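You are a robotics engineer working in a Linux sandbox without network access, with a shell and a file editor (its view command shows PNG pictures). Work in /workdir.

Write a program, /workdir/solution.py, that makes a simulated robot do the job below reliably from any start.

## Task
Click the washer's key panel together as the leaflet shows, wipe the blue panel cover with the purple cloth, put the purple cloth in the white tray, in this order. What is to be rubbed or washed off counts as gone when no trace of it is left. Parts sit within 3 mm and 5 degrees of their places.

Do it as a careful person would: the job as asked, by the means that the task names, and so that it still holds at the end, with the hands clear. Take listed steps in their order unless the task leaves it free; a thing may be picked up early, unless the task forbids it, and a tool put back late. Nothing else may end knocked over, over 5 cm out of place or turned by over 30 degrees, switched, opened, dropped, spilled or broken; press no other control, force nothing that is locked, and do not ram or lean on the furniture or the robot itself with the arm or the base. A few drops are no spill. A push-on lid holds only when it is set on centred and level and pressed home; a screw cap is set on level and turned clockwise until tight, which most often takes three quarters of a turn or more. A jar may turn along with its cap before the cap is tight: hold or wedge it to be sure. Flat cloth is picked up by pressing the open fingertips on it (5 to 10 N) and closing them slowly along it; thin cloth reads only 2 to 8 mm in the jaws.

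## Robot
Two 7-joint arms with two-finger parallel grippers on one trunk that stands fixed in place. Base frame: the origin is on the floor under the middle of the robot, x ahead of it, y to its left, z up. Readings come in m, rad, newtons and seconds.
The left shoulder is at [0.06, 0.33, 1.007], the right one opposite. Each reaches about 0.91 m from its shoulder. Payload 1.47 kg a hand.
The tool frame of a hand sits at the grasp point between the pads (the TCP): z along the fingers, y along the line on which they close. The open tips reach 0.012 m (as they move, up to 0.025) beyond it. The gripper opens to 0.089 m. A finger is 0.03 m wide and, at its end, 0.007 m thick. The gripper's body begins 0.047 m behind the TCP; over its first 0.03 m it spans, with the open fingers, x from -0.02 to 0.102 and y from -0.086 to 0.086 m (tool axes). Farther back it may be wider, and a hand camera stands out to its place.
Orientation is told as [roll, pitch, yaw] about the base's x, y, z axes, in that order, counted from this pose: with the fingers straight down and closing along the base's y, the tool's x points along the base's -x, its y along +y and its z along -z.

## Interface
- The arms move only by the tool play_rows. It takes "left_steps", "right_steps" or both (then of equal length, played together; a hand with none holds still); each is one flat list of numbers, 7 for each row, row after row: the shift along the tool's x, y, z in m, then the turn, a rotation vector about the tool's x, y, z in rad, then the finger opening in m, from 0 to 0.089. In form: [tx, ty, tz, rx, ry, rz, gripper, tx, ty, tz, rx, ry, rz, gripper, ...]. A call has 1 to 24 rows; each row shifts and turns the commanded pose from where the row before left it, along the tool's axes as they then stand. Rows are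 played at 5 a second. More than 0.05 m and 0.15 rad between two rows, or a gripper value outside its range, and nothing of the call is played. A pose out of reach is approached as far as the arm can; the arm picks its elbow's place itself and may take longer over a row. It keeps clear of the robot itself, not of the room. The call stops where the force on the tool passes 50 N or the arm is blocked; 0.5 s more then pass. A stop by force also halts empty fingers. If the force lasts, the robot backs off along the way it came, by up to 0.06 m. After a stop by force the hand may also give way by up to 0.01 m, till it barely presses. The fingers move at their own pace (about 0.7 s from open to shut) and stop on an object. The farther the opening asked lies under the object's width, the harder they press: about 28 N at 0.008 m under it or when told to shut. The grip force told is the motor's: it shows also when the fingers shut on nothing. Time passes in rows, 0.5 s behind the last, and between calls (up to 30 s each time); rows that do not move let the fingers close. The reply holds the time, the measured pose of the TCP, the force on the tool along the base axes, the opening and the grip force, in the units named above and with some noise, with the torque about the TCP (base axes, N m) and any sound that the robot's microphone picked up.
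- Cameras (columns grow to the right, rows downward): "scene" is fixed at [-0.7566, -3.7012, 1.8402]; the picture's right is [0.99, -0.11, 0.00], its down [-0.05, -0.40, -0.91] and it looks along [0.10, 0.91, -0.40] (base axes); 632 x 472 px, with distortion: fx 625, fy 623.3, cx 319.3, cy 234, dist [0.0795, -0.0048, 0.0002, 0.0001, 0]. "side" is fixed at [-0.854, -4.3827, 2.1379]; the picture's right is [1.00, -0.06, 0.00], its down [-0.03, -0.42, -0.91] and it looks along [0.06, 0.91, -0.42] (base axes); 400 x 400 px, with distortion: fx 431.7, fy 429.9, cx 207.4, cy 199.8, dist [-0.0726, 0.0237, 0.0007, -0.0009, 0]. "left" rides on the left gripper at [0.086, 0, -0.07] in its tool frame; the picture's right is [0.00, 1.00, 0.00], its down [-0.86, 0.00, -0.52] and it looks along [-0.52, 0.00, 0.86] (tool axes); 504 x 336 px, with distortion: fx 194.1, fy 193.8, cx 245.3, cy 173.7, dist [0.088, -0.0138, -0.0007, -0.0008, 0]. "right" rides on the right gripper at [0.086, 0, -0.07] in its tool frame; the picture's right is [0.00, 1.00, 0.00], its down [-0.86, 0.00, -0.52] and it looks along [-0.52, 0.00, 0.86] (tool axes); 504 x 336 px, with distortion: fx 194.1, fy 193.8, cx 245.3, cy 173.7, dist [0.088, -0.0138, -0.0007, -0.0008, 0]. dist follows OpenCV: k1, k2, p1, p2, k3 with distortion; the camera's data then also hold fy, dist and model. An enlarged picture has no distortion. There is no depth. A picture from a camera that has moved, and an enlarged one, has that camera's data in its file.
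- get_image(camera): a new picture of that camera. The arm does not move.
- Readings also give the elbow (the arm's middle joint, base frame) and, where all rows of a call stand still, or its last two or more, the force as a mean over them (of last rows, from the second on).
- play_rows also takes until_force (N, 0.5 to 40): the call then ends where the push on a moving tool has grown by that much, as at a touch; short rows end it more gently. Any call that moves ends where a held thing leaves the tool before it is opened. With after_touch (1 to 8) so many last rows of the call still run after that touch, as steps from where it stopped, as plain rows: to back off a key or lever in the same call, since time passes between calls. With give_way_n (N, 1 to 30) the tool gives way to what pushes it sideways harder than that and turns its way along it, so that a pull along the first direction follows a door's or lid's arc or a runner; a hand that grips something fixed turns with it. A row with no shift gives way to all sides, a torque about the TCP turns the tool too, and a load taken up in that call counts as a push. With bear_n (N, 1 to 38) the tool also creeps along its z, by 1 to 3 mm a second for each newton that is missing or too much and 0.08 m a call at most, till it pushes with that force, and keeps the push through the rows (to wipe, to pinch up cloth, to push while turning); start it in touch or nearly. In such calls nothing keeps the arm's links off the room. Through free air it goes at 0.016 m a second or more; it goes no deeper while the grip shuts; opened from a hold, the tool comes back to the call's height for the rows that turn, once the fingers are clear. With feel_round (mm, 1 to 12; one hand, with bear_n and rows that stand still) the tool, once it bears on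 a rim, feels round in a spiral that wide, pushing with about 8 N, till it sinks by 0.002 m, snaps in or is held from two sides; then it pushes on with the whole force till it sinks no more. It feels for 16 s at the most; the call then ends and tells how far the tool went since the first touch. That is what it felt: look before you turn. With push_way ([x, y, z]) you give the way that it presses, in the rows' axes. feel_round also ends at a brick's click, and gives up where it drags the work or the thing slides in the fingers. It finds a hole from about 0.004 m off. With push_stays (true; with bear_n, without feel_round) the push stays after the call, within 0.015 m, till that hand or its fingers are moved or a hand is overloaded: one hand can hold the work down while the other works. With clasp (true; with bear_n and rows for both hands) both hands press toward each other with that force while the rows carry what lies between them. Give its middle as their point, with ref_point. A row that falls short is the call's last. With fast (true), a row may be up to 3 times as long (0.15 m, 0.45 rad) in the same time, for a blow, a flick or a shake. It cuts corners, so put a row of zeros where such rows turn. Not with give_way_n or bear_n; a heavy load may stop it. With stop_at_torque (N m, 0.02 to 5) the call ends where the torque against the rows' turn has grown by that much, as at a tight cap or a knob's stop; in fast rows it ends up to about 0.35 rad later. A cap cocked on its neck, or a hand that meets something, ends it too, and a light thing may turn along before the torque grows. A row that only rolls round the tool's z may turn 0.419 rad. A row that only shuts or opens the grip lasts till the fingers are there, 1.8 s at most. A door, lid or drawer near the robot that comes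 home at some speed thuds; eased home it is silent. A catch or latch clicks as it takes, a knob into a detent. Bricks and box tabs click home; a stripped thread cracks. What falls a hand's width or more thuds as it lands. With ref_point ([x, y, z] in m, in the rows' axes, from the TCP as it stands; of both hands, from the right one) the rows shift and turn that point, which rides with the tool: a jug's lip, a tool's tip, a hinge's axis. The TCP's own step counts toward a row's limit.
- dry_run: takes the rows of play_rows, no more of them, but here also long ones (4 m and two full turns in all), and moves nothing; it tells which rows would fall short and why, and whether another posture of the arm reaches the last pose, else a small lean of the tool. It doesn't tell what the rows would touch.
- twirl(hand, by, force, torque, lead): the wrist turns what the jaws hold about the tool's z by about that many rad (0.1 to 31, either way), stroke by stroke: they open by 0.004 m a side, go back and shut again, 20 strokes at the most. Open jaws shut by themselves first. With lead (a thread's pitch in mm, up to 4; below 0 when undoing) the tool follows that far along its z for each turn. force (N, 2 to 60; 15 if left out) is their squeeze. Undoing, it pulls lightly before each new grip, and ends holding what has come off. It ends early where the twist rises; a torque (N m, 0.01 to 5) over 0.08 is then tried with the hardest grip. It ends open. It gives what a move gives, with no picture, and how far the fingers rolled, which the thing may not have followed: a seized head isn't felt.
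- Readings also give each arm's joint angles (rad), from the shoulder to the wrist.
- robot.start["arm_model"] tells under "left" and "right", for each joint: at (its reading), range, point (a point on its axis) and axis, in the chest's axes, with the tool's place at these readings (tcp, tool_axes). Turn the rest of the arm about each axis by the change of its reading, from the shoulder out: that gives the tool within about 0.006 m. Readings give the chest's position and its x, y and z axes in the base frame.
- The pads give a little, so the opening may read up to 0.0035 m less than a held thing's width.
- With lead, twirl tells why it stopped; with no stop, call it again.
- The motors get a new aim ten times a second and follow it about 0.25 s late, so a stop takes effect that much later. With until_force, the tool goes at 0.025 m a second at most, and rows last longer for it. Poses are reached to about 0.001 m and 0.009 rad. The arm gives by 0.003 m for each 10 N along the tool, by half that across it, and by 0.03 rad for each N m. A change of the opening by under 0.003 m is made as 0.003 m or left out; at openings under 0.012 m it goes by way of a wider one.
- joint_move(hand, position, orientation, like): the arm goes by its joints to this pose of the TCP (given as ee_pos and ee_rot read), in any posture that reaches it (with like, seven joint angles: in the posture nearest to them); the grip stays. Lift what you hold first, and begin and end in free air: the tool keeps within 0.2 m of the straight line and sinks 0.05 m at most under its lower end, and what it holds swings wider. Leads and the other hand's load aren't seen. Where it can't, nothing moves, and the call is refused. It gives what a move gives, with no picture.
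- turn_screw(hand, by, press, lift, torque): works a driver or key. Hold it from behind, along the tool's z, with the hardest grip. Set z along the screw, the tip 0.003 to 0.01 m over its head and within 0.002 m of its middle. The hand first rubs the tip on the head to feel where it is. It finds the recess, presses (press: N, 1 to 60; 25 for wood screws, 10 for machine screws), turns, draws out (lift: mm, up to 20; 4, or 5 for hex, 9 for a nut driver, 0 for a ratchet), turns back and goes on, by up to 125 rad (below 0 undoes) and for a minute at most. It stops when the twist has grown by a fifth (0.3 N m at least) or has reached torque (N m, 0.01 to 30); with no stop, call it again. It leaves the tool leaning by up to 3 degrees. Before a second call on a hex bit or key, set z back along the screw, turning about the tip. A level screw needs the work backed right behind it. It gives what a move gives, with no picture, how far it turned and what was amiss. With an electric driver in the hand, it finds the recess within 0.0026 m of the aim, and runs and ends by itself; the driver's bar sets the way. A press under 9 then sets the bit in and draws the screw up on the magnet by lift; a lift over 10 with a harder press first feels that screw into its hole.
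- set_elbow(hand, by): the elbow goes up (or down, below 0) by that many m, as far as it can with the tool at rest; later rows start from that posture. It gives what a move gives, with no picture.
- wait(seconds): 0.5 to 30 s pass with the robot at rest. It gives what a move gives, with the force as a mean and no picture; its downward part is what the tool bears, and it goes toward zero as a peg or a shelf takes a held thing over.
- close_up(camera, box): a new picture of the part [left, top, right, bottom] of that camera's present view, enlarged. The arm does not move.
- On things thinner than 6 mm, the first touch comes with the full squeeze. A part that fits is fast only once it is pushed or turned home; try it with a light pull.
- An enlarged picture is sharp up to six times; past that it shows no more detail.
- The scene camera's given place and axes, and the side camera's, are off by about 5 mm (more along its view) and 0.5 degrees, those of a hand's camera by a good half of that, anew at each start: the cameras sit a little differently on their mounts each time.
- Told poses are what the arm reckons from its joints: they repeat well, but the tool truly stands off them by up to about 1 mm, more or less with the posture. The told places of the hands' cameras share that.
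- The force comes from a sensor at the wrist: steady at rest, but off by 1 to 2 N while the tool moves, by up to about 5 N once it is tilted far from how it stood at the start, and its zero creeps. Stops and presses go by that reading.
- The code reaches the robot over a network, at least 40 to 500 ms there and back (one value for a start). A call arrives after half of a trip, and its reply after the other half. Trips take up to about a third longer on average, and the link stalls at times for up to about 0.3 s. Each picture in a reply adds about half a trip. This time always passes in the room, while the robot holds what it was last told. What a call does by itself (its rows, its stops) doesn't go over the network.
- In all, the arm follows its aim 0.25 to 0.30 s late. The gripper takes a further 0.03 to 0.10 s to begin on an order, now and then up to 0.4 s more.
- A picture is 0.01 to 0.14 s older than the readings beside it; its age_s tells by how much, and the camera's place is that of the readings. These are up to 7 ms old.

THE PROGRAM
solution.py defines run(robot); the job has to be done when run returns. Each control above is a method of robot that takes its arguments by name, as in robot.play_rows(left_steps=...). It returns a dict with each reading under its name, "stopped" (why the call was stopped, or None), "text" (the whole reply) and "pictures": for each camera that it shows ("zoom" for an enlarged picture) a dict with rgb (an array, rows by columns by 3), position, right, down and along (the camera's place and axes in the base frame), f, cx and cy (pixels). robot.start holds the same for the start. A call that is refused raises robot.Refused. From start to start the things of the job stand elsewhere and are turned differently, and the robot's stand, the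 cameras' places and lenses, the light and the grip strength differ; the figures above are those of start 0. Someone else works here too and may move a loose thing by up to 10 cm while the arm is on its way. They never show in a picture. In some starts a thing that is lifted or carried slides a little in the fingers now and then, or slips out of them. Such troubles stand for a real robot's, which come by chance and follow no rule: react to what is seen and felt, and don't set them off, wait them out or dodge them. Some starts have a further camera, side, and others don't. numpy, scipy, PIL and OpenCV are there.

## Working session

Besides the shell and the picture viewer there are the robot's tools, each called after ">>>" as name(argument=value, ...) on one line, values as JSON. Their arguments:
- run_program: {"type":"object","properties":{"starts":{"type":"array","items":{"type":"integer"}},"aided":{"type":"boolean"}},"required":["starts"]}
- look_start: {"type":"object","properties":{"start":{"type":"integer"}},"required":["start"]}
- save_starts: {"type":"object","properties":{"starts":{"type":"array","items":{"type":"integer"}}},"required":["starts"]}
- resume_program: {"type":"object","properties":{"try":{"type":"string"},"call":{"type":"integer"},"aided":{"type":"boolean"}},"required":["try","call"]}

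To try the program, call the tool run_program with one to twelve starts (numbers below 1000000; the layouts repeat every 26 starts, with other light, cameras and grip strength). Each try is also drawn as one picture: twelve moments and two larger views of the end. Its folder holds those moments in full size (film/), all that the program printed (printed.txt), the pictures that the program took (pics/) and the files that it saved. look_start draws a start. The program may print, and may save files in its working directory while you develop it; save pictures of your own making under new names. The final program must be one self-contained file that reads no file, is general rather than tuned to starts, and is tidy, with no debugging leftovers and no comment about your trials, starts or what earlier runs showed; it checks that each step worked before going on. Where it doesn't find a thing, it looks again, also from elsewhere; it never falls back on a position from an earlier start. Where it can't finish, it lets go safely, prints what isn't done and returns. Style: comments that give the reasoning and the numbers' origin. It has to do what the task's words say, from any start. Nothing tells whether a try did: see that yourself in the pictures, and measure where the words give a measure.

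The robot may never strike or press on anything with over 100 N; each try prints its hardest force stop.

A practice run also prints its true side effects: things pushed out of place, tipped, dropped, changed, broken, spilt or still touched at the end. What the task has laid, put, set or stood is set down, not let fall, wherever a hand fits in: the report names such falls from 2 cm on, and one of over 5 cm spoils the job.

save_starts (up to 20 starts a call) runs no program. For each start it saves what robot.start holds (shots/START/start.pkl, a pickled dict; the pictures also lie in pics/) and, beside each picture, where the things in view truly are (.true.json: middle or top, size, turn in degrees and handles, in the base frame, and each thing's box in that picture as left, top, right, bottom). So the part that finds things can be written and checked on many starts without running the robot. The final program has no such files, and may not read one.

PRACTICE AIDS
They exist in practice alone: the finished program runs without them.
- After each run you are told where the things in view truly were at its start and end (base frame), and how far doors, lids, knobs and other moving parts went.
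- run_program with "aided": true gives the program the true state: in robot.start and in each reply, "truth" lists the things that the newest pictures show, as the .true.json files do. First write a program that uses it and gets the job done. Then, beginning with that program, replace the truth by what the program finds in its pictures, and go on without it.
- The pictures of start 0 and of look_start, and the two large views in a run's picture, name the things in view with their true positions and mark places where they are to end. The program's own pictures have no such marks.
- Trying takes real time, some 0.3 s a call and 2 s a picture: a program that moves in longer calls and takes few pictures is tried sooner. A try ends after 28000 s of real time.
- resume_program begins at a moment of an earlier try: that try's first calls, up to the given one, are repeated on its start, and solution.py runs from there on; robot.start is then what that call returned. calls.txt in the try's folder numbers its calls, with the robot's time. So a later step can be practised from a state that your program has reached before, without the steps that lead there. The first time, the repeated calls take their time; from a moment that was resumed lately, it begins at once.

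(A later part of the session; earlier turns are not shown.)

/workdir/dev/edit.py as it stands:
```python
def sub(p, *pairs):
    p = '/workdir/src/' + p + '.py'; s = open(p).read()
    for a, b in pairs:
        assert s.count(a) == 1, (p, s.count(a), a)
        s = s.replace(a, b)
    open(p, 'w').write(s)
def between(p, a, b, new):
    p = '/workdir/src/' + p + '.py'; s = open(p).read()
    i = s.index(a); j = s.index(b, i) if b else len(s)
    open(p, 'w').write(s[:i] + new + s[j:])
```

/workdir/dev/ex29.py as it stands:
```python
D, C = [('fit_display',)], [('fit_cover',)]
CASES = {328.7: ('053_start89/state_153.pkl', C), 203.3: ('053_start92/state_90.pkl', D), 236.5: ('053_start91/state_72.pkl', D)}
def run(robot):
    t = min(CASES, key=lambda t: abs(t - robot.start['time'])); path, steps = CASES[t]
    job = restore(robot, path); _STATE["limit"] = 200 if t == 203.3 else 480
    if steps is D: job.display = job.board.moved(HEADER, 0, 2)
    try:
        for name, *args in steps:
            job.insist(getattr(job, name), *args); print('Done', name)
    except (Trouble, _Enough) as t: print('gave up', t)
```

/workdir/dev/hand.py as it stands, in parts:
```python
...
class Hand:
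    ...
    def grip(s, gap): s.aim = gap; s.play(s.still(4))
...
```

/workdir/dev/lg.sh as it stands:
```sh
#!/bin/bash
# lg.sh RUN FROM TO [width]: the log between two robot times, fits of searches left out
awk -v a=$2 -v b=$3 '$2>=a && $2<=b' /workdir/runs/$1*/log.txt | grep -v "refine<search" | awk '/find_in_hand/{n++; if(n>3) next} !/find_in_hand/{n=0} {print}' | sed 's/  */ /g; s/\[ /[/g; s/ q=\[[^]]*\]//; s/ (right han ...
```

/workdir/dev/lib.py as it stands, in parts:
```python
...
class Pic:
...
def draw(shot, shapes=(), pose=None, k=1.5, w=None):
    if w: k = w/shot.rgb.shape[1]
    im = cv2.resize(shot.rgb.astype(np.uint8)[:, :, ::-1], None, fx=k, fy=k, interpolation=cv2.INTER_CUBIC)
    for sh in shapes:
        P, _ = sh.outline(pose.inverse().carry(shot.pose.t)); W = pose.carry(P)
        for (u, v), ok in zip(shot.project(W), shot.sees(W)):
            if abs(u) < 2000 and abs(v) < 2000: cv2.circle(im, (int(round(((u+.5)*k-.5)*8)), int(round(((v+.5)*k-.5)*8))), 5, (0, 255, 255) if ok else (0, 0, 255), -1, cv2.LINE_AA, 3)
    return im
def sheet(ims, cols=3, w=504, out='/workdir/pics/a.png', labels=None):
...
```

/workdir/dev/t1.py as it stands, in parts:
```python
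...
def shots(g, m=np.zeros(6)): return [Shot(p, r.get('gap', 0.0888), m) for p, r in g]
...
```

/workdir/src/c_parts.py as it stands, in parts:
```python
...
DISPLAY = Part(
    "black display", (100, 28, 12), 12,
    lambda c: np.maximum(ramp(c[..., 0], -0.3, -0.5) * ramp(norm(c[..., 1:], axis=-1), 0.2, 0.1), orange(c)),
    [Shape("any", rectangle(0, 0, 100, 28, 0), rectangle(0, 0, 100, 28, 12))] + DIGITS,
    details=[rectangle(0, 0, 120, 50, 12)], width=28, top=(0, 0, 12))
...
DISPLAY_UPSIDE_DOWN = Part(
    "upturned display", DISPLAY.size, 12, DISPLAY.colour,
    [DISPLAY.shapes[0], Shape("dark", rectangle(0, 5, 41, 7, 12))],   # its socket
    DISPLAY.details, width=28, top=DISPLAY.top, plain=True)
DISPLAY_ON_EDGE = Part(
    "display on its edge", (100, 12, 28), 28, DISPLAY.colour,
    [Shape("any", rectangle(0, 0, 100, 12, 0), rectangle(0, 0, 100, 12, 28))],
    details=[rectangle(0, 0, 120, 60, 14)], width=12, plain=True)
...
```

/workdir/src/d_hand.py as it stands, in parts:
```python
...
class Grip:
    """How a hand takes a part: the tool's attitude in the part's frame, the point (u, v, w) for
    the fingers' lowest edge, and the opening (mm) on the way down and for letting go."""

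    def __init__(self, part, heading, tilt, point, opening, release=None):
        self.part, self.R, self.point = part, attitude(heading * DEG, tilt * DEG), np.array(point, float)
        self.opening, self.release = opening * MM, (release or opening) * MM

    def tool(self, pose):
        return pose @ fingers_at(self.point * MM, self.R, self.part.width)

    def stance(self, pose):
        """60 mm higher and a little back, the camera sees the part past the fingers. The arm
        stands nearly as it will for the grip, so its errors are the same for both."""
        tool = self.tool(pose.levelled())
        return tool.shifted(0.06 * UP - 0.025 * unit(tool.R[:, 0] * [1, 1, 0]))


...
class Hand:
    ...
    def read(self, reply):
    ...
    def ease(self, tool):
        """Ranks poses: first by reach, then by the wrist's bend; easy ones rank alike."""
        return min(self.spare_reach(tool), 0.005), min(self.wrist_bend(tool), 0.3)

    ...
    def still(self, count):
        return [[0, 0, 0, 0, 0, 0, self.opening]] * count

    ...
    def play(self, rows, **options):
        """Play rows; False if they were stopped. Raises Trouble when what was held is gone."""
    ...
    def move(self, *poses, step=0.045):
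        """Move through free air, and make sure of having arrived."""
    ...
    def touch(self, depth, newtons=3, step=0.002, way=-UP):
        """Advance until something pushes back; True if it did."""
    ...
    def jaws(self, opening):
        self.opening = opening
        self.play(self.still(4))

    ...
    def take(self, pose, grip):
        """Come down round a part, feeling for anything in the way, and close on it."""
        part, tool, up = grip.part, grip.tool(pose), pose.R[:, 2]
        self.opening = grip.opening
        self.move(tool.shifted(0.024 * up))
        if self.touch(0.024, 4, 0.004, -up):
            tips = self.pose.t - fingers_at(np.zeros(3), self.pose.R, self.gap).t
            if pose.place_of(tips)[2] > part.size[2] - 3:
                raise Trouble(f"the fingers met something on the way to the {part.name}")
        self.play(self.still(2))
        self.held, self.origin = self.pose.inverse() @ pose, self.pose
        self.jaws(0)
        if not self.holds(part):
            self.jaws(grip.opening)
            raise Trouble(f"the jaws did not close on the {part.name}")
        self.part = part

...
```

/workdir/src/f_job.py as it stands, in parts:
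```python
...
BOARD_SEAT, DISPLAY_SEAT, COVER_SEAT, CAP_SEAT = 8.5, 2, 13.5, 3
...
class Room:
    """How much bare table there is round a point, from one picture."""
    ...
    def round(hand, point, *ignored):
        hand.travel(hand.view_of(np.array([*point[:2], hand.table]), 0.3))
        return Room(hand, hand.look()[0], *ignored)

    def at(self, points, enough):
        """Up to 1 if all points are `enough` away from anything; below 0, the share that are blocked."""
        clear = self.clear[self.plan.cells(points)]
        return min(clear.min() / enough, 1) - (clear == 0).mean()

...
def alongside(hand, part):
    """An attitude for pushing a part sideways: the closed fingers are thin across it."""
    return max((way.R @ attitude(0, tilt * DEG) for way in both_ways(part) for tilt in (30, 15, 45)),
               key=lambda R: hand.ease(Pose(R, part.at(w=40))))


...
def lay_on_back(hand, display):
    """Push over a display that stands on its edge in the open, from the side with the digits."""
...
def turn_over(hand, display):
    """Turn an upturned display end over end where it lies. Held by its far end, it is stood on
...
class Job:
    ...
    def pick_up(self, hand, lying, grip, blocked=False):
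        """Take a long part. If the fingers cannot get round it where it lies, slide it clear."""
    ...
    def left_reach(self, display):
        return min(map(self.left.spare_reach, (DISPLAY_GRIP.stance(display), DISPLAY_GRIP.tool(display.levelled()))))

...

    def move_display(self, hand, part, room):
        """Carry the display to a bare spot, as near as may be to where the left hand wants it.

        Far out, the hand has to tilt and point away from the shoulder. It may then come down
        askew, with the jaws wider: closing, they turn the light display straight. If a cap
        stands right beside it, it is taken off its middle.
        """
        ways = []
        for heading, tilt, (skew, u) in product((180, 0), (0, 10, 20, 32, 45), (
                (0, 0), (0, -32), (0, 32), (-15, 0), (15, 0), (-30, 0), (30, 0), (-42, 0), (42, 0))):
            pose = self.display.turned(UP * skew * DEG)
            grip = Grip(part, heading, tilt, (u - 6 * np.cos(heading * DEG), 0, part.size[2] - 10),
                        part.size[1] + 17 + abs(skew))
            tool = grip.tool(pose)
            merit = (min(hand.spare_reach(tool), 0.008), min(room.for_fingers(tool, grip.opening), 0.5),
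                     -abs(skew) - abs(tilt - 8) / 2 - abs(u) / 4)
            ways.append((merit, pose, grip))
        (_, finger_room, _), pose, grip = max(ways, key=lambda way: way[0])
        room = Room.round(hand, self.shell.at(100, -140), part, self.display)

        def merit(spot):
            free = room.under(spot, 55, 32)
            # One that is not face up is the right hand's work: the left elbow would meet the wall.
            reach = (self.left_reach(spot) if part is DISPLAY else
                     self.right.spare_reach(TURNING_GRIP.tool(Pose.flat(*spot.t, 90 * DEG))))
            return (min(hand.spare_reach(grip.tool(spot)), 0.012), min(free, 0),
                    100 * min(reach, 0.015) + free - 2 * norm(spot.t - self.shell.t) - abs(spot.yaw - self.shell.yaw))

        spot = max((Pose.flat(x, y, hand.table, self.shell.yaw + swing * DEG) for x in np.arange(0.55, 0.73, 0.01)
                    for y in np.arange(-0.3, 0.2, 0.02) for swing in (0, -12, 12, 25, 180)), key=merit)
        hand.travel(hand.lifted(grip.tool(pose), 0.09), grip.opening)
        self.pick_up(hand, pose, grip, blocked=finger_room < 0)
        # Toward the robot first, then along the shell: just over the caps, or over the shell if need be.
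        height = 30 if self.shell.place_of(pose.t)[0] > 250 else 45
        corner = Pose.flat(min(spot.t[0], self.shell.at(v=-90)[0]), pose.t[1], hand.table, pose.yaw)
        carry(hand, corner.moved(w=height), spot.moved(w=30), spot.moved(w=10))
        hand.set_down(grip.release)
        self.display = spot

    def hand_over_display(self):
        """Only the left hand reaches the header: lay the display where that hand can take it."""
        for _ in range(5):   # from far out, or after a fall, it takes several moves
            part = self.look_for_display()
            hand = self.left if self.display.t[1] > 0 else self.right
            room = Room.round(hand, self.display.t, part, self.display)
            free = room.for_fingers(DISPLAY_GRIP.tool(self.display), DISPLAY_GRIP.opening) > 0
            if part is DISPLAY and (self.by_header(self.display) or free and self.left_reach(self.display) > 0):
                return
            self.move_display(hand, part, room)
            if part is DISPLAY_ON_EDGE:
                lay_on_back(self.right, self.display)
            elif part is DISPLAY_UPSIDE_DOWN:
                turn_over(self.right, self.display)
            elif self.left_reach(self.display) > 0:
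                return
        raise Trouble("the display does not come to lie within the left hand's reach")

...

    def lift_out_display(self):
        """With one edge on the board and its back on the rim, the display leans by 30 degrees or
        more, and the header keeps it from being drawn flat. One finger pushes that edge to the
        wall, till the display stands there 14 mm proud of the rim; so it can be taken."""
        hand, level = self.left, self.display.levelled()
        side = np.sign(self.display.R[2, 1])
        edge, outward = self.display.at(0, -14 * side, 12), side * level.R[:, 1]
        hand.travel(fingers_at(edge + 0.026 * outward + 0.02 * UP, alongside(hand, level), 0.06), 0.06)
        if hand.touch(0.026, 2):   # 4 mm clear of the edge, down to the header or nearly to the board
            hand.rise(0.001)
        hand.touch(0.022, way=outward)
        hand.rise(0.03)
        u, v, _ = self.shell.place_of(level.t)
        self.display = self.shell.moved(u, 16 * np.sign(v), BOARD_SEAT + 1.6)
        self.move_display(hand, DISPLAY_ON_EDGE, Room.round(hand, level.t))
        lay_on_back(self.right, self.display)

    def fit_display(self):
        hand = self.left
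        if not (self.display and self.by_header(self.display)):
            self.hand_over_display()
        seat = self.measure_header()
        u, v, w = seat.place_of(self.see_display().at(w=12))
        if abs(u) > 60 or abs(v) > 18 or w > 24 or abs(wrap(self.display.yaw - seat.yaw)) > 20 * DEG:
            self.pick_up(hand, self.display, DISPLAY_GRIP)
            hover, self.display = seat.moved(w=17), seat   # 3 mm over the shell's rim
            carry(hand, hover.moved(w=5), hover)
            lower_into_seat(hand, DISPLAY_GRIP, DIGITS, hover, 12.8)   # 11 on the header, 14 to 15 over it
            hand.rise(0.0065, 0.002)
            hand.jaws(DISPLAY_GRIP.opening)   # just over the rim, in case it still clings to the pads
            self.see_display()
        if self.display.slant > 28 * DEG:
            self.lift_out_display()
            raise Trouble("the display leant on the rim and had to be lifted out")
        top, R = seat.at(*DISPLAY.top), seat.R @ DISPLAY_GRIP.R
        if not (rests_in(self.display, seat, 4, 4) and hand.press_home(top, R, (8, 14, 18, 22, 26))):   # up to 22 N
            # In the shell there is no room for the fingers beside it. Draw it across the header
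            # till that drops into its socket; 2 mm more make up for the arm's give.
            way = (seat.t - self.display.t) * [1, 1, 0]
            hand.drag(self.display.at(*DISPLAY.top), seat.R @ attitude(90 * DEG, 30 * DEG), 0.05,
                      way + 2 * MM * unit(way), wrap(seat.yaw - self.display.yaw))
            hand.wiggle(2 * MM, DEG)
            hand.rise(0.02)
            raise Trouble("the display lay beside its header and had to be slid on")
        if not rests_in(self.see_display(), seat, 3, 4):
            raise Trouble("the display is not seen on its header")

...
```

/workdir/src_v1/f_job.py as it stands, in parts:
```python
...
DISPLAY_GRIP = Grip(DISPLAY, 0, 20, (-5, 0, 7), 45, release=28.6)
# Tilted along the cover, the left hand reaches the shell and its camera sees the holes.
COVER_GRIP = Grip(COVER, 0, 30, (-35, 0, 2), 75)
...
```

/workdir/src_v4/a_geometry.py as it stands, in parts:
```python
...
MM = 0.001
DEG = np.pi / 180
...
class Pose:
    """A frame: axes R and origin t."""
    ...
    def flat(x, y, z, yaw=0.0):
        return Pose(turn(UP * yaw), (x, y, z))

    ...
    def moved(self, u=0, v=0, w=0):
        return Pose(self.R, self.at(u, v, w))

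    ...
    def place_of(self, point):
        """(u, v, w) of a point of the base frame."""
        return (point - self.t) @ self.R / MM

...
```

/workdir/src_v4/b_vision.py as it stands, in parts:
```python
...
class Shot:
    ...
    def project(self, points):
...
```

```bash
cd /workdir && dev/lg.sh 057_start92 215 407 175 | grep -v "PIC\|fit board\|travel<find\|measure_header\|travel<round\|withdraw" | sed 's/ moved.*share/ share/' | cut -c1-150 | head -64
```

```text
 16 218.8 fit display refine<find [745.9 139.4 771.5] [-38.2 -0.7 -90. ] share 0.93 lost 0 n 814
 17 221.6 L travel<lift_out_display n=7 p=[738.1 136.4 818.1] a=[-90.1 29.8 -0.1] d=[-0.3 -0.4 0.3] gap=60.1 F=[-0.3 -0.5 -0.2] e=0.34
 18 224.9 L touch<lift_out_display n=13 p=[738. 136.5 792.6] a=[-90.1 29.8 -0.1] d=[-0.2 -0.1 0.6] gap=60.1 F=[-0.5 -0.4 -0.1] e=0.34
 19 227.8 L touch<lift_out_display n=11 p=[720. 137.9 793.1] a=[-90.1 29.8 0. ] d=[0. 0. 0.] gap=60.1 F=[1.1 -0.3 0. ] e=0.35 stopped in row 11
 20 229.5 L rise<lift_out_display n=5 p=[719.9 137.2 822.4] a=[-90.1 29.8 0. ] d=[-0.1 -0.7 -0.7] gap=60.1 F=[-0.1 -0.5 0.1] e=0.35
 26 243.2 L travel<move_display n=17 p=[745.5 135. 831. ] a=[-89.9 9.9 0.1] d=[0.3 0. 1.1] gap=28.8 F=[-0.4 -0.2 -0.1] e=0.28
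 27 244.6 L take<pick_up n=4 p=[745.5 135. 831. ] a=[-89.9 9.9 0.1] d=[0.3 0. 0.5] gap=28.8 F=[-0.5 -0.3 -0.1] e=0.28
 28 246.5 L touch<take n=6 p=[745.6 135.9 807. ] a=[-89.9 9.9 0.1] d=[0.2 0.9 0.2] gap=28.8 F=[-0.4 -0.4 0. ] e=0.28
 29 247.6 L take<pick_up n=2 p=[745.6 135.9 807.3] a=[-89.9 9.9 0.1] d=[0.2 0.9 0.5] gap=28.8 F=[-0.3 -0.5 0.1] e=0.28
 30 249.2 L jaws<take n=4 p=[744.8 135.2 813.7] a=[-89.8 9.8 0.1] d=[-0.6 0.2 6.9] gap=0.0 F=[-6.8 0.8 8.7] e=0.28
 31 251.7 L jaws<take n=4 p=[743.4 135.1 813.7] a=[-89.9 9.9 0.1] d=[-2. 0.1 6.9] gap=28.8 F=[-0.2 -0.3 0. ] e=0.28
 31 251.7 ##### the jaws did not close on the display on its edge
 41 259.5 fit display refine<find [751.7 139.1 747.1] [8.5 3.5 -89.2] share 0.30 lost 7 n 265
 41 259.5 fit display refine<find [750.1 138.5 747.1] [0. 0. -89.7] share 0.27 lost 7 n 235
 42 266.6 L travel<lift_out_display n=7 p=[741.7 135.3 818.8] a=[-90.1 29.9 0.1] d=[-0.2 0.6 0.2] gap=60.1 F=[-0.7 -0.6 0.1] e=0.33
 43 269.9 L touch<lift_out_display n=13 p=[742.1 135.5 792.9] a=[-90.1 29.9 0.1] d=[0.3 0.5 0.2] gap=60.1 F=[-0.4 -0.3 -0.1] e=0.33
 44 272.8 L touch<lift_out_display n=11 p=[720. 135.3 793.4] a=[-90.1 29.9 0.1] d=[0.2 0.2 0.7] gap=60.1 F=[0.2 0. 0.2] e=0.34
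 45 274.4 L rise<lift_out_display n=5 p=[720.2 135.1 822.6] a=[-90.1 29.9 0.1] d=[0.4 0. -0.1] gap=60.1 F=[-0.3 -0.5 0.1] e=0.34
 51 288.2 L travel<move_display n=17 p=[745.1 132.5 830.2] a=[-90. 10. -0.1] d=[-0.1 -0.3 0.3] gap=28.8 F=[-0.6 -0.2 -0.1] e=0.27
 52 289.7 L take<pick_up n=4 p=[745. 132.4 830.3] a=[-90. 10. -0.1] d=[-0.2 -0.4 -0.2] gap=28.8 F=[-0.5 0. -0.1] e=0.27
 53 291.6 L touch<take n=6 p=[744.9 132.8 806.9] a=[-90. 10. -0.1] d=[-0.2 0.2 0.5] gap=28.8 F=[-0.4 -0.5 0. ] e=0.27
 54 292.6 L take<pick_up n=2 p=[745. 132.8 807.2] a=[-90. 10. -0.1] d=[-0.1 0.2 0.8] gap=28.8 F=[-0.2 -0.1 -0.1] e=0.27
 55 294.5 L jaws<take n=4 p=[744.3 131.8 813.3] a=[-89.9 9.9 -0.2] d=[-0.8 -0.8 6.9] gap=0.0 F=[-8.5 0.7 9.6] e=0.27
 56 297.4 L jaws<take n=4 p=[744.1 131.9 813.8] a=[-89.9 9.9 -0.1] d=[-1. -0.7 7.4] gap=28.8 F=[-0.5 -0.4 -0.2] e=0.27
 56 297.4 ##### the jaws did not close on the display on its edge
 66 305.2 fit display refine<find [750.6 136.6 771.5] [36.8 0. -90. ] share 0.38 lost 1 n 333
 67 309.6 L travel<lift_out_display n=7 p=[742.6 134.2 816.3] a=[-89.6 29.9 0. ] d=[0.2 -0.3 0.7] gap=60.1 F=[-0.5 -0.3 -0.2] e=0.32
 68 312.9 L touch<lift_out_display n=13 p=[742.4 134.3 790.4] a=[-89.6 29.9 0. ] d=[-0.1 -0. 0.4] gap=60.1 F=[-0.2 -0.4 0.3] e=0.32
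 69 314.7 L touch<lift_out_display n=11 p=[736. 134.5 791.3] a=[-89.7 29.9 0.2] d=[0. 0. 0.] gap=60.1 F=[0. -0.2 1.5] e=0.33 stopped in row 6 
 70 316.4 L rise<lift_out_display n=5 p=[735.8 134.4 820.4] a=[-89.6 29.9 0.1] d=[-0.2 -0.1 -0.9] gap=60.1 F=[-0.2 -0.2 -0.1] e=0.33
 76 330.3 L travel<move_display n=17 p=[745. 132.9 829.6] a=[-90. 10. 0.2] d=[-0.2 -0. -0.3] gap=28.8 F=[-0.7 -0.4 0. ] e=0.27
 77 331.7 L take<pick_up n=4 p=[744.7 132.8 830.5] a=[-90. 10.1 0.2] d=[-0.5 -0.1 -0. ] gap=28.8 F=[-0.4 -0.2 0. ] e=0.27
 78 333.6 L touch<take n=6 p=[745.2 132.8 805.9] a=[-90. 10.1 0.2] d=[0.2 -0.1 -0.6] gap=28.8 F=[-0.5 -0.3 0.1] e=0.27
 79 334.7 L take<pick_up n=2 p=[745.2 132.8 806.1] a=[-90. 10.1 0.2] d=[0.2 -0.1 -0.4] gap=28.8 F=[-0.5 -0.3 0. ] e=0.27
 80 336.6 L jaws<take n=4 p=[744.3 132.2 813.2] a=[-89.9 10.1 -0.2] d=[-0.7 -0.7 6.7] gap=0.0 F=[-7.6 0.4 9. ] e=0.27
 81 339.1 L jaws<take n=4 p=[743.8 132.3 813.7] a=[-89.9 10.1 -0.1] d=[-1.2 -0.6 7.2] gap=28.8 F=[-0.1 -0.6 0. ] e=0.27
 81 339.1 ##### the jaws did not close on the display on its edge
 91 346.9 fit display refine<find [751.1 136.5 749.3] [7.1 -0.6 -90. ] share 0.25 lost 8 n 217
 92 353.4 L travel<lift_out_display n=7 p=[742.5 132.9 818.5] a=[-89.7 29.6 0.1] d=[0.3 -0.2 -0.3] gap=60.1 F=[-0.2 -0.4 0.2] e=0.32
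 93 356.6 L touch<lift_out_display n=13 p=[742.7 133.5 792.9] a=[-89.7 29.6 0.1] d=[0.4 0.5 0.3] gap=60.1 F=[0. -0.4 -0.1] e=0.32
 94 359.5 L touch<lift_out_display n=11 p=[721.2 133.7 793.3] a=[-89.7 29.6 0.2] d=[0.9 0.7 0.7] gap=60.1 F=[0.4 -0.1 0.1] e=0.32
 95 361.2 L rise<lift_out_display n=5 p=[721. 133.1 823.6] a=[-89.7 29.6 0.1] d=[0.7 0.1 1. ] gap=60.1 F=[-0.2 -0.6 -0.1] e=0.32
 101 375.0 L travel<move_display n=17 p=[745.1 131.6 830.2] a=[-89.9 9.9 0. ] d=[-0.1 0.3 0.3] gap=28.8 F=[-0.3 -0.3 -0.4] e=0.27
 102 376.5 L take<pick_up n=4 p=[745.1 131.6 830.3] a=[-89.9 9.9 0. ] d=[-0.1 0.3 -0.2] gap=28.8 F=[-0.5 -0.1 0. ] e=0.27
 103 378.4 L touch<take n=6 p=[744.9 131.7 806.3] a=[-89.9 9.9 0. ] d=[-0.3 0.3 -0.1] gap=28.8 F=[-0.4 -0.5 0.1] e=0.27
 104 379.4 L take<pick_up n=2 p=[745. 131.8 806.5] a=[-89.9 9.9 0. ] d=[-0.2 0.4 0.1] gap=28.8 F=[-0.5 -0.5 0.1] e=0.27
 105 381.1 L jaws<take n=4 p=[745.9 131.8 809.1] a=[-89.9 10. 0.2] d=[0.7 0.4 2.7] gap=13.2 F=[-0.1 0. 2.9] e=0.27
 107 387.5 L carry<move_display n=25 p=[659. -83.6 796.1] a=[-89.9 9.9 -0. ] d=[-0.8 0.3 1. ] gap=13.2 F=[-0.2 -0.5 0.1] e=0.18
 108 389.5 L touch<set_down n=15 p=[659.3 -83.6 787.2] a=[-89.9 10. 0. ] d=[0. 0. 0.] gap=13.2 F=[-0.1 -0.6 0.5] e=0.18 stopped in row 7 
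 109 391.3 L jaws<release n=4 p=[659.3 -83.6 787.2] a=[-89.9 10. 0. ] d=[0. 0. 0.] gap=28.8 F=[-0.2 -0.3 0.2] e=0.18
 110 393.8 L park<travel n=9 p=[659.6 -84.2 899.4] a=[-89.9 10. 0. ] d=[0.3 -0.6 -0.5] gap=28.8 F=[-0.4 -0.2 -0.2] e=0.18
 112 399.4 R travel<lay_on_back n=12 p=[524.9 -80.1 810.4] a=[0.2 20.9 -0.1] d=[0.2 -0.2 -0.7] gap=88.9 F=[0.4 0.3 0.2] e=-0.28
 115 401.6 R travel<shove n=5 p=[524.1 -79.9 830.5] a=[0.2 20.9 -0.1] d=[-0.7 0.1 -0.5] gap=88.9 F=[0.6 0.3 -0.1] e=-0.28
 116 405.3 R travel<shove n=18 p=[679. -83.6 816.1] a=[-90.4 29.7 0.1] d=[0. 0. 0.] gap=0.0 F=[-0.3 0.4 -0.4] e=-0.18 right hand out of reach, approac
 116 405.3 ##### the right arm cannot reach that far
```

```bash
cd /workdir && grep -n "cannot reach" -B1 runs/057_start92/log.txt runs/053_start90/log.txt runs/053_start93/log.txt | grep "out of reach" | sed 's/  */ /g' | cut -c1-420; grep PIC runs/057_start92/log.txt | head -22 | awk '{print $2,$4,$6}' | tr '\n' ';'; python - <<'E'
exec(open('/workdir/dev/lib.py').read())
ims=[];lab=[]
for n,k in ((6,0),(8,1),(10,1),(11,0),(13,1),(15,1)):
    p=Pic('057_start92',n); s=p.shots[min(k,len(p.shots)-1)]; im=draw(s,k=1)
    if k==0:
        c=s.project(np.array([0.748,0.137,0.775])).astype(int); im=cv2.resize(im[max(c[1]-40,0):c[1]+40,max(c[0]-60,0):c[0]+60],None,fx=4,fy=4,interpolation=cv2.INTER_CUBIC)
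    ims.append(im); lab.append(f'{n} {p.who}')
sheet(ims,3,440,labels=lab)
E
```

```text
runs/057_start92/log.txt-169- 116 405.3 R travel<shove n=18 p=[679. -83.6 816.1] a=[-90.4 29.7 0.1] d=[0. 0. 0.] gap=0.0 F=[-0.3 0.4 -0.4] q=[ 0.6 1.3 -0.1 0.4 -0.3 1.7 2.1] e=-0.18 right hand out of reach, approached as far as the arm can: row 15 (row 15: the arm is stretched; short by 0.008 m and 0.0 rad)
runs/053_start90/log.txt-2268- 314 798.6 R turn_over<hand_over_display n=22 p=[649.1 24.2 815. ] a=[ 90. -15. -0.3] d=[0. 0. 0.] gap=28.1 F=[ 0.4 -1. 0.2] q=[ 0.6 1.3 0.1 0.4 -0.3 1.6 -0.9] e=-0.16 right hand out of reach, approached as far as the arm can: row 3 (row 3: the arm is stretched; short by 0.009 m and 0.0 rad)
runs/053_start93/log.txt-2573- 344 1004.4 R turn_over<hand_over_display n=22 p=[646.8 2.2 841.7] a=[ 78. -14.8 -0.2] d=[0. 0. 0.] gap=28.1 F=[ 0.2 -0.5 -2. ] q=[ 0.6 1.3 0.1 0.3 -0.3 1.7 -0.8] e=-0.17 right hand out of reach, approached as far as the arm can: row 5 (row 5: the arm is stretched; short by 0.019 m and 0.0 rad)
205.8 1 measure_header<fit_display;207.9 2 find<see_display;210.0 3 find<see_display;216.8 4 find<see_display;218.8 5 find<see_display;234.6 6 round<lift_out_display;237.6 7 round<move_display;255.3 8 measure_header<fit_display;257.5 9 find<see_display;259.5 10 find<see_display;279.6 11 round<lift_out_display;282.5 12 round<move_display;300.9 13 measure_header<fit_display;303.1 14 find<see_display;305.2 15 find<see_display;321.5 16 round<lift_out_display;324.4 17 round<move_display;342.6 18 measure_header<fit_display;344.8 19 find<see_display;346.9 20 find<see_display;366.3 21 round<lift_out_display;369.2 22 round<move_display;
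```

View /workdir/pics/a.png

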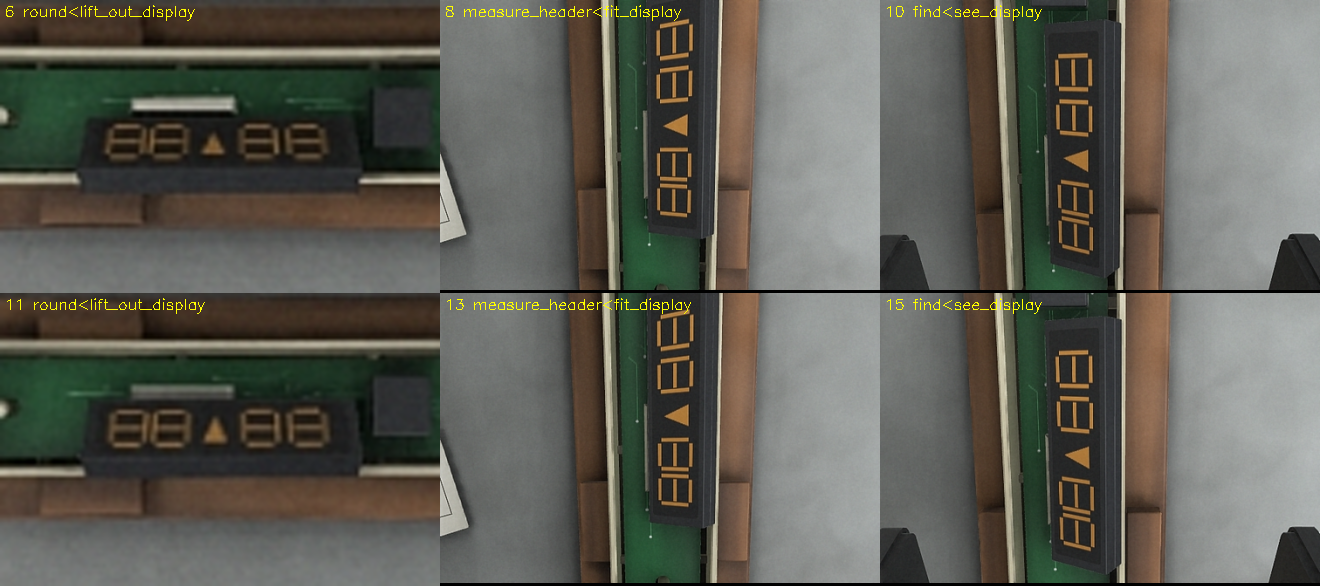

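```bash
cd /workdir && cat > dev/e55.py <<'E'
from edit import *
sub('d_hand',
    ('''    the fingers' lowest edge, and the opening (mm) on the way down and for letting go."""

    def __init__(self, part, heading, tilt, point, opening, release=None):
''', '''    the fingers' lowest edge, and the opening (mm) on the way down and for letting go. With a dip,
    the jaws first close loosely that much lower, to stand up a part that leans."""

    def __init__(self, part, heading, tilt, point, opening, release=None, dip=0):
'''),
    ("        self.opening, self.release = opening * MM, (release or opening) * MM\n",
     "        self.opening, self.release, self.dip = opening * MM, (release or opening) * MM, dip * MM\n"),
    ("# Tilted along the cover, the left hand", '''# For a display that leans on the rim from within: stood up against the wall, it is 14 mm proud.
RIM_GRIP = Grip(DISPLAY_ON_EDGE, 0, 10, (-5, 0, 16.5), 56, release=29, dip=12.5)
# Tilted along the cover, the left hand'''),
    ('''        self.play(self.still(2))
        self.held, self.origin''', '''        if grip.dip:
            self.touch(grip.dip, 2)
            self.jaws(part.width + 5 * MM)   # the shell's 3 mm wall is between them too
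            self.move(tool, step=0.003)
        self.play(self.still(2))
        self.held, self.origin'''))
sub('f_job',
    ('''    """An attitude for pushing a part sideways: the closed fingers are thin across it."""
''', '''    """An attitude for pushing a part sideways, also from behind: the closed fingers are thin across it."""
'''),
    ("key=lambda R: hand.ease(Pose(R, part.at(w=40))))", "key=lambda R: hand.ease(Pose(R, part.t + (0.035, 0, 0.07))))"))
between('f_job', "    def move_display(self, hand, part, room):", "        ways = []\n        for heading, tilt, (skew, u)", '''    def way_to_display(self, hand, part, room):
        """The pose to take it in, the grip, and whether something is in the fingers' way even so.

        Far out, the hand has to tilt and point away from the shoulder. It may then come down
        askew, with the jaws wider: closing, they turn the light display straight. If a cap
        stands right beside it, it is taken off its middle.
        """
''')
sub('f_job',
    ('''key=lambda way: way[0])
        room = Room.round(hand, self.shell.at(100, -140), part, self.display)
''', '''key=lambda way: way[0])
        return pose, grip, finger_room < 0

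    def move_display(self, hand, pose, grip, blocked=False):
        """Carry the display to a bare spot, as near as may be to where it is wanted next."""
        room = Room.round(hand, self.shell.at(100, -140), grip.part, self.display)
'''),
    ("if part is DISPLAY else\n", "if grip.part is DISPLAY else\n"),
    ("self.pick_up(hand, pose, grip, blocked=finger_room < 0)", "self.pick_up(hand, pose, grip, blocked)"),
    ("for _ in range(5):   # from far out", "for _ in range(6):   # from far out"),
    ("hand = self.left if self.display.t[1] > 0 else self.right", "hand = self.left if self.display.t[1] > 0.05 else self.right"),
    ('''            self.move_display(hand, part, room)
            if part is DISPLAY_ON_EDGE:
                lay_on_back(self.right, self.display)
            elif part is DISPLAY_UPSIDE_DOWN:
                turn_over(self.right, self.display)
            elif self.left_reach(self.display) > 0:
                return
''', '''            self.move_display(hand, *self.way_to_display(hand, part, room))
            if part is DISPLAY and self.left_reach(self.display) > 0:
                return
            if part is not DISPLAY and hand is self.right:
                (lay_on_back if part is DISPLAY_ON_EDGE else turn_over)(hand, self.display)
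'''),
    ('''        if self.display.slant > 28 * DEG:
            self.lift_out_display()
''', '''        if self.display.slant > 28 * DEG:
            # With one edge on the board and its back on the rim, the header keeps it from sliding flat.
            u, v, _ = self.shell.place_of(self.display.t)
            self.move_display(hand, self.shell.moved(u, 17.5 * np.sign(v), BOARD_SEAT + 1.6), RIM_GRIP)
'''))
between('f_job', "    def lift_out_display(self):", "    def fit_display(self):", "")
E
cd dev && python e55.py && cd .. && sed -i 's/200 if t == 203.3/420 if t == 203.3/' dev/ex29.py && ./build.sh dev/debug.py dev/resume.py dev/ex29.py && grep -n "def hand_over_display" -A18 src/f_job.py
```

```text
built 1961 lines
280:    def hand_over_display(self):
281-        """Only the left hand reaches the header: lay the display where that hand can take it."""
282-        for _ in range(6):   # from far out, or after a fall, it takes several moves
283-            part = self.look_for_display()
284-            hand = self.left if self.display.t[1] > 0.05 else self.right
285-            room = Room.round(hand, self.display.t, part, self.display)
286-            free = room.for_fingers(DISPLAY_GRIP.tool(self.display), DISPLAY_GRIP.opening) > 0
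287-            if part is DISPLAY and (self.by_header(self.display) or free and self.left_reach(self.display) > 0):
288-                return
289-            self.move_display(hand, *self.way_to_display(hand, part, room))
290-            if part is DISPLAY and self.left_reach(self.display) > 0:
291-                return
292-            if part is not DISPLAY and hand is self.right:
293-                (lay_on_back if part is DISPLAY_ON_EDGE else turn_over)(hand, self.display)
294-        raise Trouble("the display does not come to lie within the left hand's reach")
295-
296-    def measure_header(self):
297-        """Where the display belongs. The board has some play, so it is measured round its header."""
298-        hand = self.left
```

>>> resume_program(try="runs/053_start92", call=134, aided=true)

```text
start 92: the program ran to its end; ended at 972 s after 420 calls; force stops 0; side effects: none; picture: runs/058_start92/film.png
truly, at the start (base frame, m): green circuit board middle [0.658, 0.096, 0.747], turned -90.0 degrees; black display block middle [0.733, -0.302, 0.746], turned -97.0 degrees; blue panel cover middle [0.576, 0.07, 0.747], turned -85.0 degrees; silver key cap middle [0.605, -0.159, 0.75], turned 157.0 degrees; silver key cap middle [0.67, -0.217, 0.75], turned -154.0 degrees; silver key cap middle [0.661, -0.39, 0.75], turned 177.0 degrees; silver key cap middle [0.638, -0.27, 0.75], turned 169.0 degrees; red key cap middle [0.561, -0.188, 0.75], turned 175.0 degrees; green key cap middle [0.644, -0.338, 0.75], turned -163.0 degrees; purple cloth middle [0.62, 0.382, 0.743], its own corners [[0.53, 0.426, 0.742], [0.531, 0.425, 0.745], [0.71, 0.421, 0.745], [0.709, 0.424, 0.742]], 56% lying open; panel tray top [0.86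, 0.385, 0.744], turned -90.0 degrees; beige panel shell middle [0.76, 0.05, 0.764], turned -90.0 degrees
truly, at the end (base frame, m): green circuit board middle [0.759, 0.049, 0.767], turned -90.0 degrees; black display block middle [0.755, 0.142, 0.776], turned -90.0 degrees; blue panel cover middle [0.576, 0.07, 0.747], turned -85.0 degrees; silver key cap middle [0.605, -0.159, 0.75], turned 157.0 degrees; silver key cap middle [0.638, -0.27, 0.75], turned 169.0 degrees; red key cap middle [0.561, -0.188, 0.75], turned 175.0 degrees; green key cap middle [0.644, -0.338, 0.75], turned -163.0 degrees; purple cloth middle [0.62, 0.382, 0.743], its own corners [[0.53, 0.426, 0.742], [0.531, 0.425, 0.745], [0.71, 0.421, 0.745], [0.709, 0.424, 0.742]], 56% lying open; panel tray top [0.86, 0.385, 0.744], turned -90.0 degrees; beige panel shell middle [0.76, 0.049, 0.764], turned -90.0 degrees; white tray middle [0.86, 0.385, 0.755], turned -90.0 degrees; leaflet middle [1.005, 0.01, 0.873], turned -77.0 degrees
[240]   the jaws did not close on the display on its edge
[334]   the black display is not to be found within the left hand's reach
[379]   the black display is not to be found within the right hand's reach
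[429]   the black display is not to be found within the left hand's reach
[517]   the upturned display is not to be found within the right hand's reach
[596]   the upturned display is not to be found within the left hand's reach
[659]   the display on its edge is not to be found within the right hand's reach
[723]   the display on its edge is not to be found within the left hand's reach
[723]   neither hand finds the display
[801]   the black display is not to be found within the right hand's reach
[865]   the black display is not to be found within the left hand's reach
[926]   the upturned display is not to be found within the right hand's reach
[971] gave up
```

>>> resume_program(try="runs/053_start91", call=145, aided=true)

```text
start 91: the program ran to its end; ended at 1236 s after 480 calls; force stops 0; side effects: none; picture: runs/059_start91/film.png
truly, at the start (base frame, m): green circuit board middle [0.677, 0.131, 0.747], turned -91.0 degrees; black display block middle [0.719, -0.253, 0.746], turned -82.0 degrees; blue panel cover middle [0.572, 0.057, 0.747], turned -93.0 degrees; silver key cap middle [0.563, -0.257, 0.75], turned -158.0 degrees; silver key cap middle [0.643, -0.213, 0.75], turned -150.0 degrees; silver key cap middle [0.552, -0.333, 0.75], turned 143.0 degrees; silver key cap middle [0.627, -0.277, 0.75], turned -165.0 degrees; red key cap middle [0.667, -0.119, 0.75], turned -159.0 degrees; green key cap middle [0.54, -0.205, 0.75], turned -156.0 degrees; purple cloth middle [0.62, 0.382, 0.743], its own corners [[0.529, 0.426, 0.742], [0.531, 0.425, 0.745], [0.71, 0.421, 0.745], [0.708, 0.424, 0.742]], 56% lying open; panel tray top [0.86, 0.385, 0.744], turned -90.0 degrees
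truly, at the end (base frame, m): green circuit board middle [0.76, 0.049, 0.767], turned -90.0 degrees; black display block middle [0.626, -0.015, 0.746], turned 79.0 degrees; blue panel cover middle [0.572, 0.057, 0.747], turned -93.0 degrees; silver key cap middle [0.563, -0.257, 0.75], turned -158.0 degrees; silver key cap middle [0.643, -0.213, 0.75], turned -150.0 degrees; silver key cap middle [0.552, -0.333, 0.75], turned 143.0 degrees; silver key cap middle [0.627, -0.277, 0.75], turned -165.0 degrees; red key cap middle [0.667, -0.119, 0.75], turned -159.0 degrees; green key cap middle [0.54, -0.205, 0.75], turned -156.0 degrees; purple cloth middle [0.62, 0.382, 0.743], its own corners [[0.529, 0.426, 0.742], [0.531, 0.425, 0.745], [0.71, 0.421, 0.745], [0.708, 0.424, 0.742]], 56% lying open; panel tray top [0.86, 0.385, 0.744], turned -90.0 degrees; beige panel shell middle [0.76, 0.05, 0.764], turned -90.0 degrees; white tray middle [0.86, 0.385, 0.755], turned -90.0 degrees; leaflet middle [1.008, 0.03, 0.873], turned -97.0 degrees
[305]   the black display is not to be found within the left hand's reach
[368]   the black display is not to be found within the right hand's reach
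[426]   the black display is not to be found within the left hand's reach
[532]   the upturned display is not to be found within the right hand's reach
[616]   the upturned display is not to be found within the left hand's reach
[744]   the black display is not to be found within the right hand's reach
[807]   the black display is not to be found within the left hand's reach
[906]   the upturned display is not to be found within the right hand's reach
[1016]   the upturned display is not to be found within the left hand's reach
[1048]   the display on its edge slipped out of the fingers
[1120]   the black display is not to be found within the right hand's reach
[1197]   the black display is not to be found within the left hand's reach
[1236] gave up
```

```bash
cd /workdir && dev/lg.sh 058_start92 222 246 175 | grep -v "PIC\|fit board\|travel<find\|measure_header\|travel<round" | cut -c1-140 | head -14; echo; dev/lg.sh 059_start91 616 1050 200 | grep "take\|carry\|set_down\|release\|shove\|lay_on\|#####\|round<hand" -B0 | grep -v "travel<round" | cut -c1-170; grep -B3 "round<hand_over" runs/059_start91/log.txt | grep "fit " | sed 's/  */ /g'; grep PIC runs/058_start92/log.txt | head -10 | awk '{print $2,$4,$6}' | tr '\n' ';'
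```

```text
 19 226.1 L travel<move_display n=17 p=[744.5 133.9 830.2] a=[-90.1 10.2 0.2] d=[0.8 -0. 0.3] gap=56.1 F=[-0.4 -0.4 -0.2] e=0.29
 20 227.5 L take<pick_up n=4 p=[743.4 133.6 829.4] a=[-90.1 10.2 0.2] d=[-0.3 -0.3 0.4] gap=56.1 F=[-0.5 -0.3 -0.1] e=0.29
 21 229.4 L touch<take n=6 p=[743.2 133.9 805.4] a=[-90. 10.2 0.1] d=[-0.4 0.1 0.2] gap=56.1 F=[-0.3 -0.2 -0.4] e=0.29
 22 231.4 L touch<take n=7 p=[743.8 133.6 792.7] a=[-90. 10.2 0.2] d=[0.2 -0.2 -0. ] gap=56.1 F=[-0.5 -0.1 0.1] e=0.29
 23 233.3 L jaws<take n=4 p=[744.7 133.8 794.3] a=[-90.2 9.6 0.4] d=[1.1 0. 1.6] gap=27.5 F=[1.6 0.1 2.6] e=0.28
 24 235.6 L take<pick_up n=8 p=[743.5 133.9 804.7] a=[-90. 9.7 0.1] d=[-0.2 -0. -0.3] gap=27.5 F=[-0.4 -0.1 -0.1] e=0.29
 25 236.6 L take<pick_up n=2 p=[743.5 133.9 804.7] a=[-90. 9.7 0.1] d=[-0.1 -0. -0.2] gap=27.5 F=[-0.3 -0.4 -0.4] e=0.29
 26 238.1 L jaws<take n=4 p=[743.5 133.9 804.7] a=[-90. 9.7 0.1] d=[-0.1 -0. -0.2] gap=27.5 F=[-0.4 -0.3 -0.3] e=0.29
 27 239.9 L jaws<take n=4 p=[743.5 133.9 804.7] a=[-90. 9.7 0.1] d=[-0.1 -0. -0.2] gap=56.3 F=[-0.3 -0.4 -0.2] e=0.29
 27 239.9 ##### the jaws did not close on the display on its edge
 28 241.8 L withdraw<insist n=6 p=[743.8 133.7 829.5] a=[-90. 9.7 0.1] d=[0.2 -0.2 -0.4] gap=56.3 F=[-0.4 -0.1 -0.5] e=0.29

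 218 652.7 PIC 76 left round<hand_over_display []
--
 222 662.5 L take<pick_up n=4 p=[687.8 106.9 808.9] a=[-119.4 10. 0.1] d=[-0.1 -0.3 -0.5] gap=58.9 F=[0.7 0.2 -0.1] e=0.33
 223 664.4 L touch<take n=6 p=[687.6 107. 784.9] a=[-119.4 10. 0.1] d=[-0.3 -0.1 -0.3] gap=58.9 F=[0.4 0.4 0.2] e=0.33
 224 665.5 L take<pick_up n=2 p=[687.7 106.9 785.1] a=[-119.4 10. 0.1] d=[-0.2 -0.2 -0.1] gap=58.9 F=[0.3 0.4 0.1] e=0.33
 225 667.4 L jaws<take n=4 p=[684.9 106.6 785.3] a=[-118.8 10.1 -0.5] d=[-3. -0.5 0.1] gap=12.9 F=[-7. 2. 2.7] e=0.33
 227 676.8 L carry<move_display n=40 p=[639.2 -15.6 794.9] a=[89.7 10.2 0.3] d=[-0.8 -0.5 0.4] gap=12.9 F=[0.5 0.1 -0.2] e=0.17
 228 678.9 L touch<set_down n=15 p=[639.4 -15.5 784.9] a=[89.7 10.1 0.4] d=[0. 0. 0.] gap=12.5 F=[0.5 0.1 0.4] e=0.17 stopped in row 7 
 229 680.8 L jaws<release n=4 p=[639.4 -15.5 784.7] a=[89.7 10.1 0.4] d=[0. 0. -0.2] gap=59.3 F=[0.4 0. 0. ] e=0.17
--
 249 744.5 ##### the black display is not to be found within the right hand's reach
--
 268 806.8 ##### the black display is not to be found within the left hand's reach
--
 330 905.7 ##### the upturned display is not to be found within the right hand's reach
--
 400 1015.5 ##### the upturned display is not to be found within the left hand's reach
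--
 410 1031.9 PIC 134 right round<hand_over_display []
--
 414 1040.9 R take<pick_up n=4 p=[641. -14.7 810.9] a=[74.9 9.6 -0. ] d=[0.1 -0.5 -0.2] gap=43.7 F=[0.1 0.2 -0.2] e=-0.29
 415 1042.8 R touch<take n=6 p=[641.1 -14.3 787. ] a=[75. 9.6 0. ] d=[0.1 0.2 -0. ] gap=43.7 F=[0.1 0.3 -0.1] e=-0.29
 416 1043.9 R take<pick_up n=2 p=[641.2 -14.4 787.3] a=[75. 9.6 0. ] d=[0.2 0.1 0.3] gap=43.7 F=[0.2 0.3 -0.3] e=-0.29
 417 1045.8 R jaws<take n=4 p=[641.2 -14.4 787.4] a=[74.9 9.6 -0. ] d=[0.2 0.1 0.4] gap=12.5 F=[0.1 0.1 0.3] e=-0.29
 418 1047.7 R carry<move_display n=24 p=[670.6 -13.9 831.1] a=[75. 9.6 0.1] d=[0. 0. 0.] gap=0.0 F=[0.1 0.6 -0.4] e=-0.28 stopped in row 7: the held thing left the tool; 
 418 1047.7 ##### the display on its edge slipped out of the fingers
 214 644.5 fit other refine<find [690.1 111.1 740.3] [ 0.7 0. 90.5] moved [-0.1 0.4 -0.5] [0.7 0. 0. ] share 0.78 lost 0 n 197
 408 1029.4 fit other refine<find [640.1 -18.4 742.2] [ 1.4 0.6 -89.9] moved [-1.6 0.1 2.5] [1.4 0.6 0. ] share 0.73 lost 0 n 185
 408 1029.4 fit other refine<find [639.8 -18.5 742. ] [ 0.5 0.3 -89.9] moved [-0.2 0.3 1.1] [ 0.5 0.3 -0. ] share 0.76 lost 0 n 192
205.8 1 measure_header<fit_display;207.9 2 find<see_display;210.0 3 find<see_display;214.6 4 find<see_display;216.6 5 find<see_display;221.0 6 round<move_display;243.5 7 measure_header<fit_display;245.6 8 find<see_display;247.8 9 find<see_display;260.4 10 find<see_display;
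```

```bash
cd /workdir && grep "^ 418 \|^ 227 " runs/059_start91/log.txt | sed 's/  */ /g' | cut -c1-500;  dev/lg.sh 058_start92 243 335 200 | grep "fit display\|PIC" | cut -c1-150 | head; python - <<'E'
exec(open('/workdir/dev/lib.py').read())
ims=[];lab=[]
for run,n,k in (('058_start92',7,1),('058_start92',9,1),('058_start92',8,1),('059_start91',135,0),('059_start91',137,0),('059_start91',141,0)):
    try: p=Pic(run,n)
    except: continue
    ims.append(draw(p.shots[k],k=1)); lab.append(f'{run} {n} {p.who}')
sheet(ims,3,440,labels=lab)
E
```

```text
 227 676.8 L carry<move_display n=40 p=[639.2 -15.6 794.9] a=[89.7 10.2 0.3] d=[-0.8 -0.5 0.4] gap=12.9 F=[ 0.5 0.1 -0.2] q=[ 0.6 1. -0.1 1. -0. 1.3 2.2] e=0.17
 418 1047.7 R carry<move_display n=24 p=[670.6 -13.9 831.1] a=[75. 9.6 0.1] d=[0. 0. 0.] gap=0.0 F=[ 0.1 0.6 -0.4] q=[ 0.1 0.9 0.5 1.3 -0.3 1. -0.7] e=-0.28 stopped in row 7 (right hand): the held thing left the tool; the commanded pose is now the measured one
 418 1047.7 ##### the display on its edge slipped out of the fingers
 31 243.5 PIC 7 left measure_header<fit_display [(332, 504)]
 34 245.6 PIC 8 left find<see_display [(332, 504)]
 37 247.8 PIC 9 left find<see_display [(332, 504)]
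 37 247.8 fit display refine<find [744.4 139. 772.1] [-52.7 0.1 -90.1] moved [0.4 -1.8 -0.4] [-14.8 0.6 0.4] share 0.22 lost 9 n 191
 40 260.4 PIC 10 left find<see_display [(332, 504)]
 43 262.5 PIC 11 left find<see_display [(332, 504)]
 43 262.5 fit display refine<find [722.8 126.3 782.7] [-71.8 -3.1 -90.9] moved [-0.8 -7.9 -1.1] [4.2 0.4 -0.7] share 0.51 lost 0 n 447
 46 276.3 PIC 12 left find<see_display [(332, 504)]
 49 278.4 PIC 13 left find<see_display [(332, 504)]
 49 278.4 fit display refine<find [722. 125.9 785.1] [-71.7 -0.5 -90.1] moved [0.5 -2.6 0. ] [0.2 0. 2.8] share 0.46 lost 2 n 392
```

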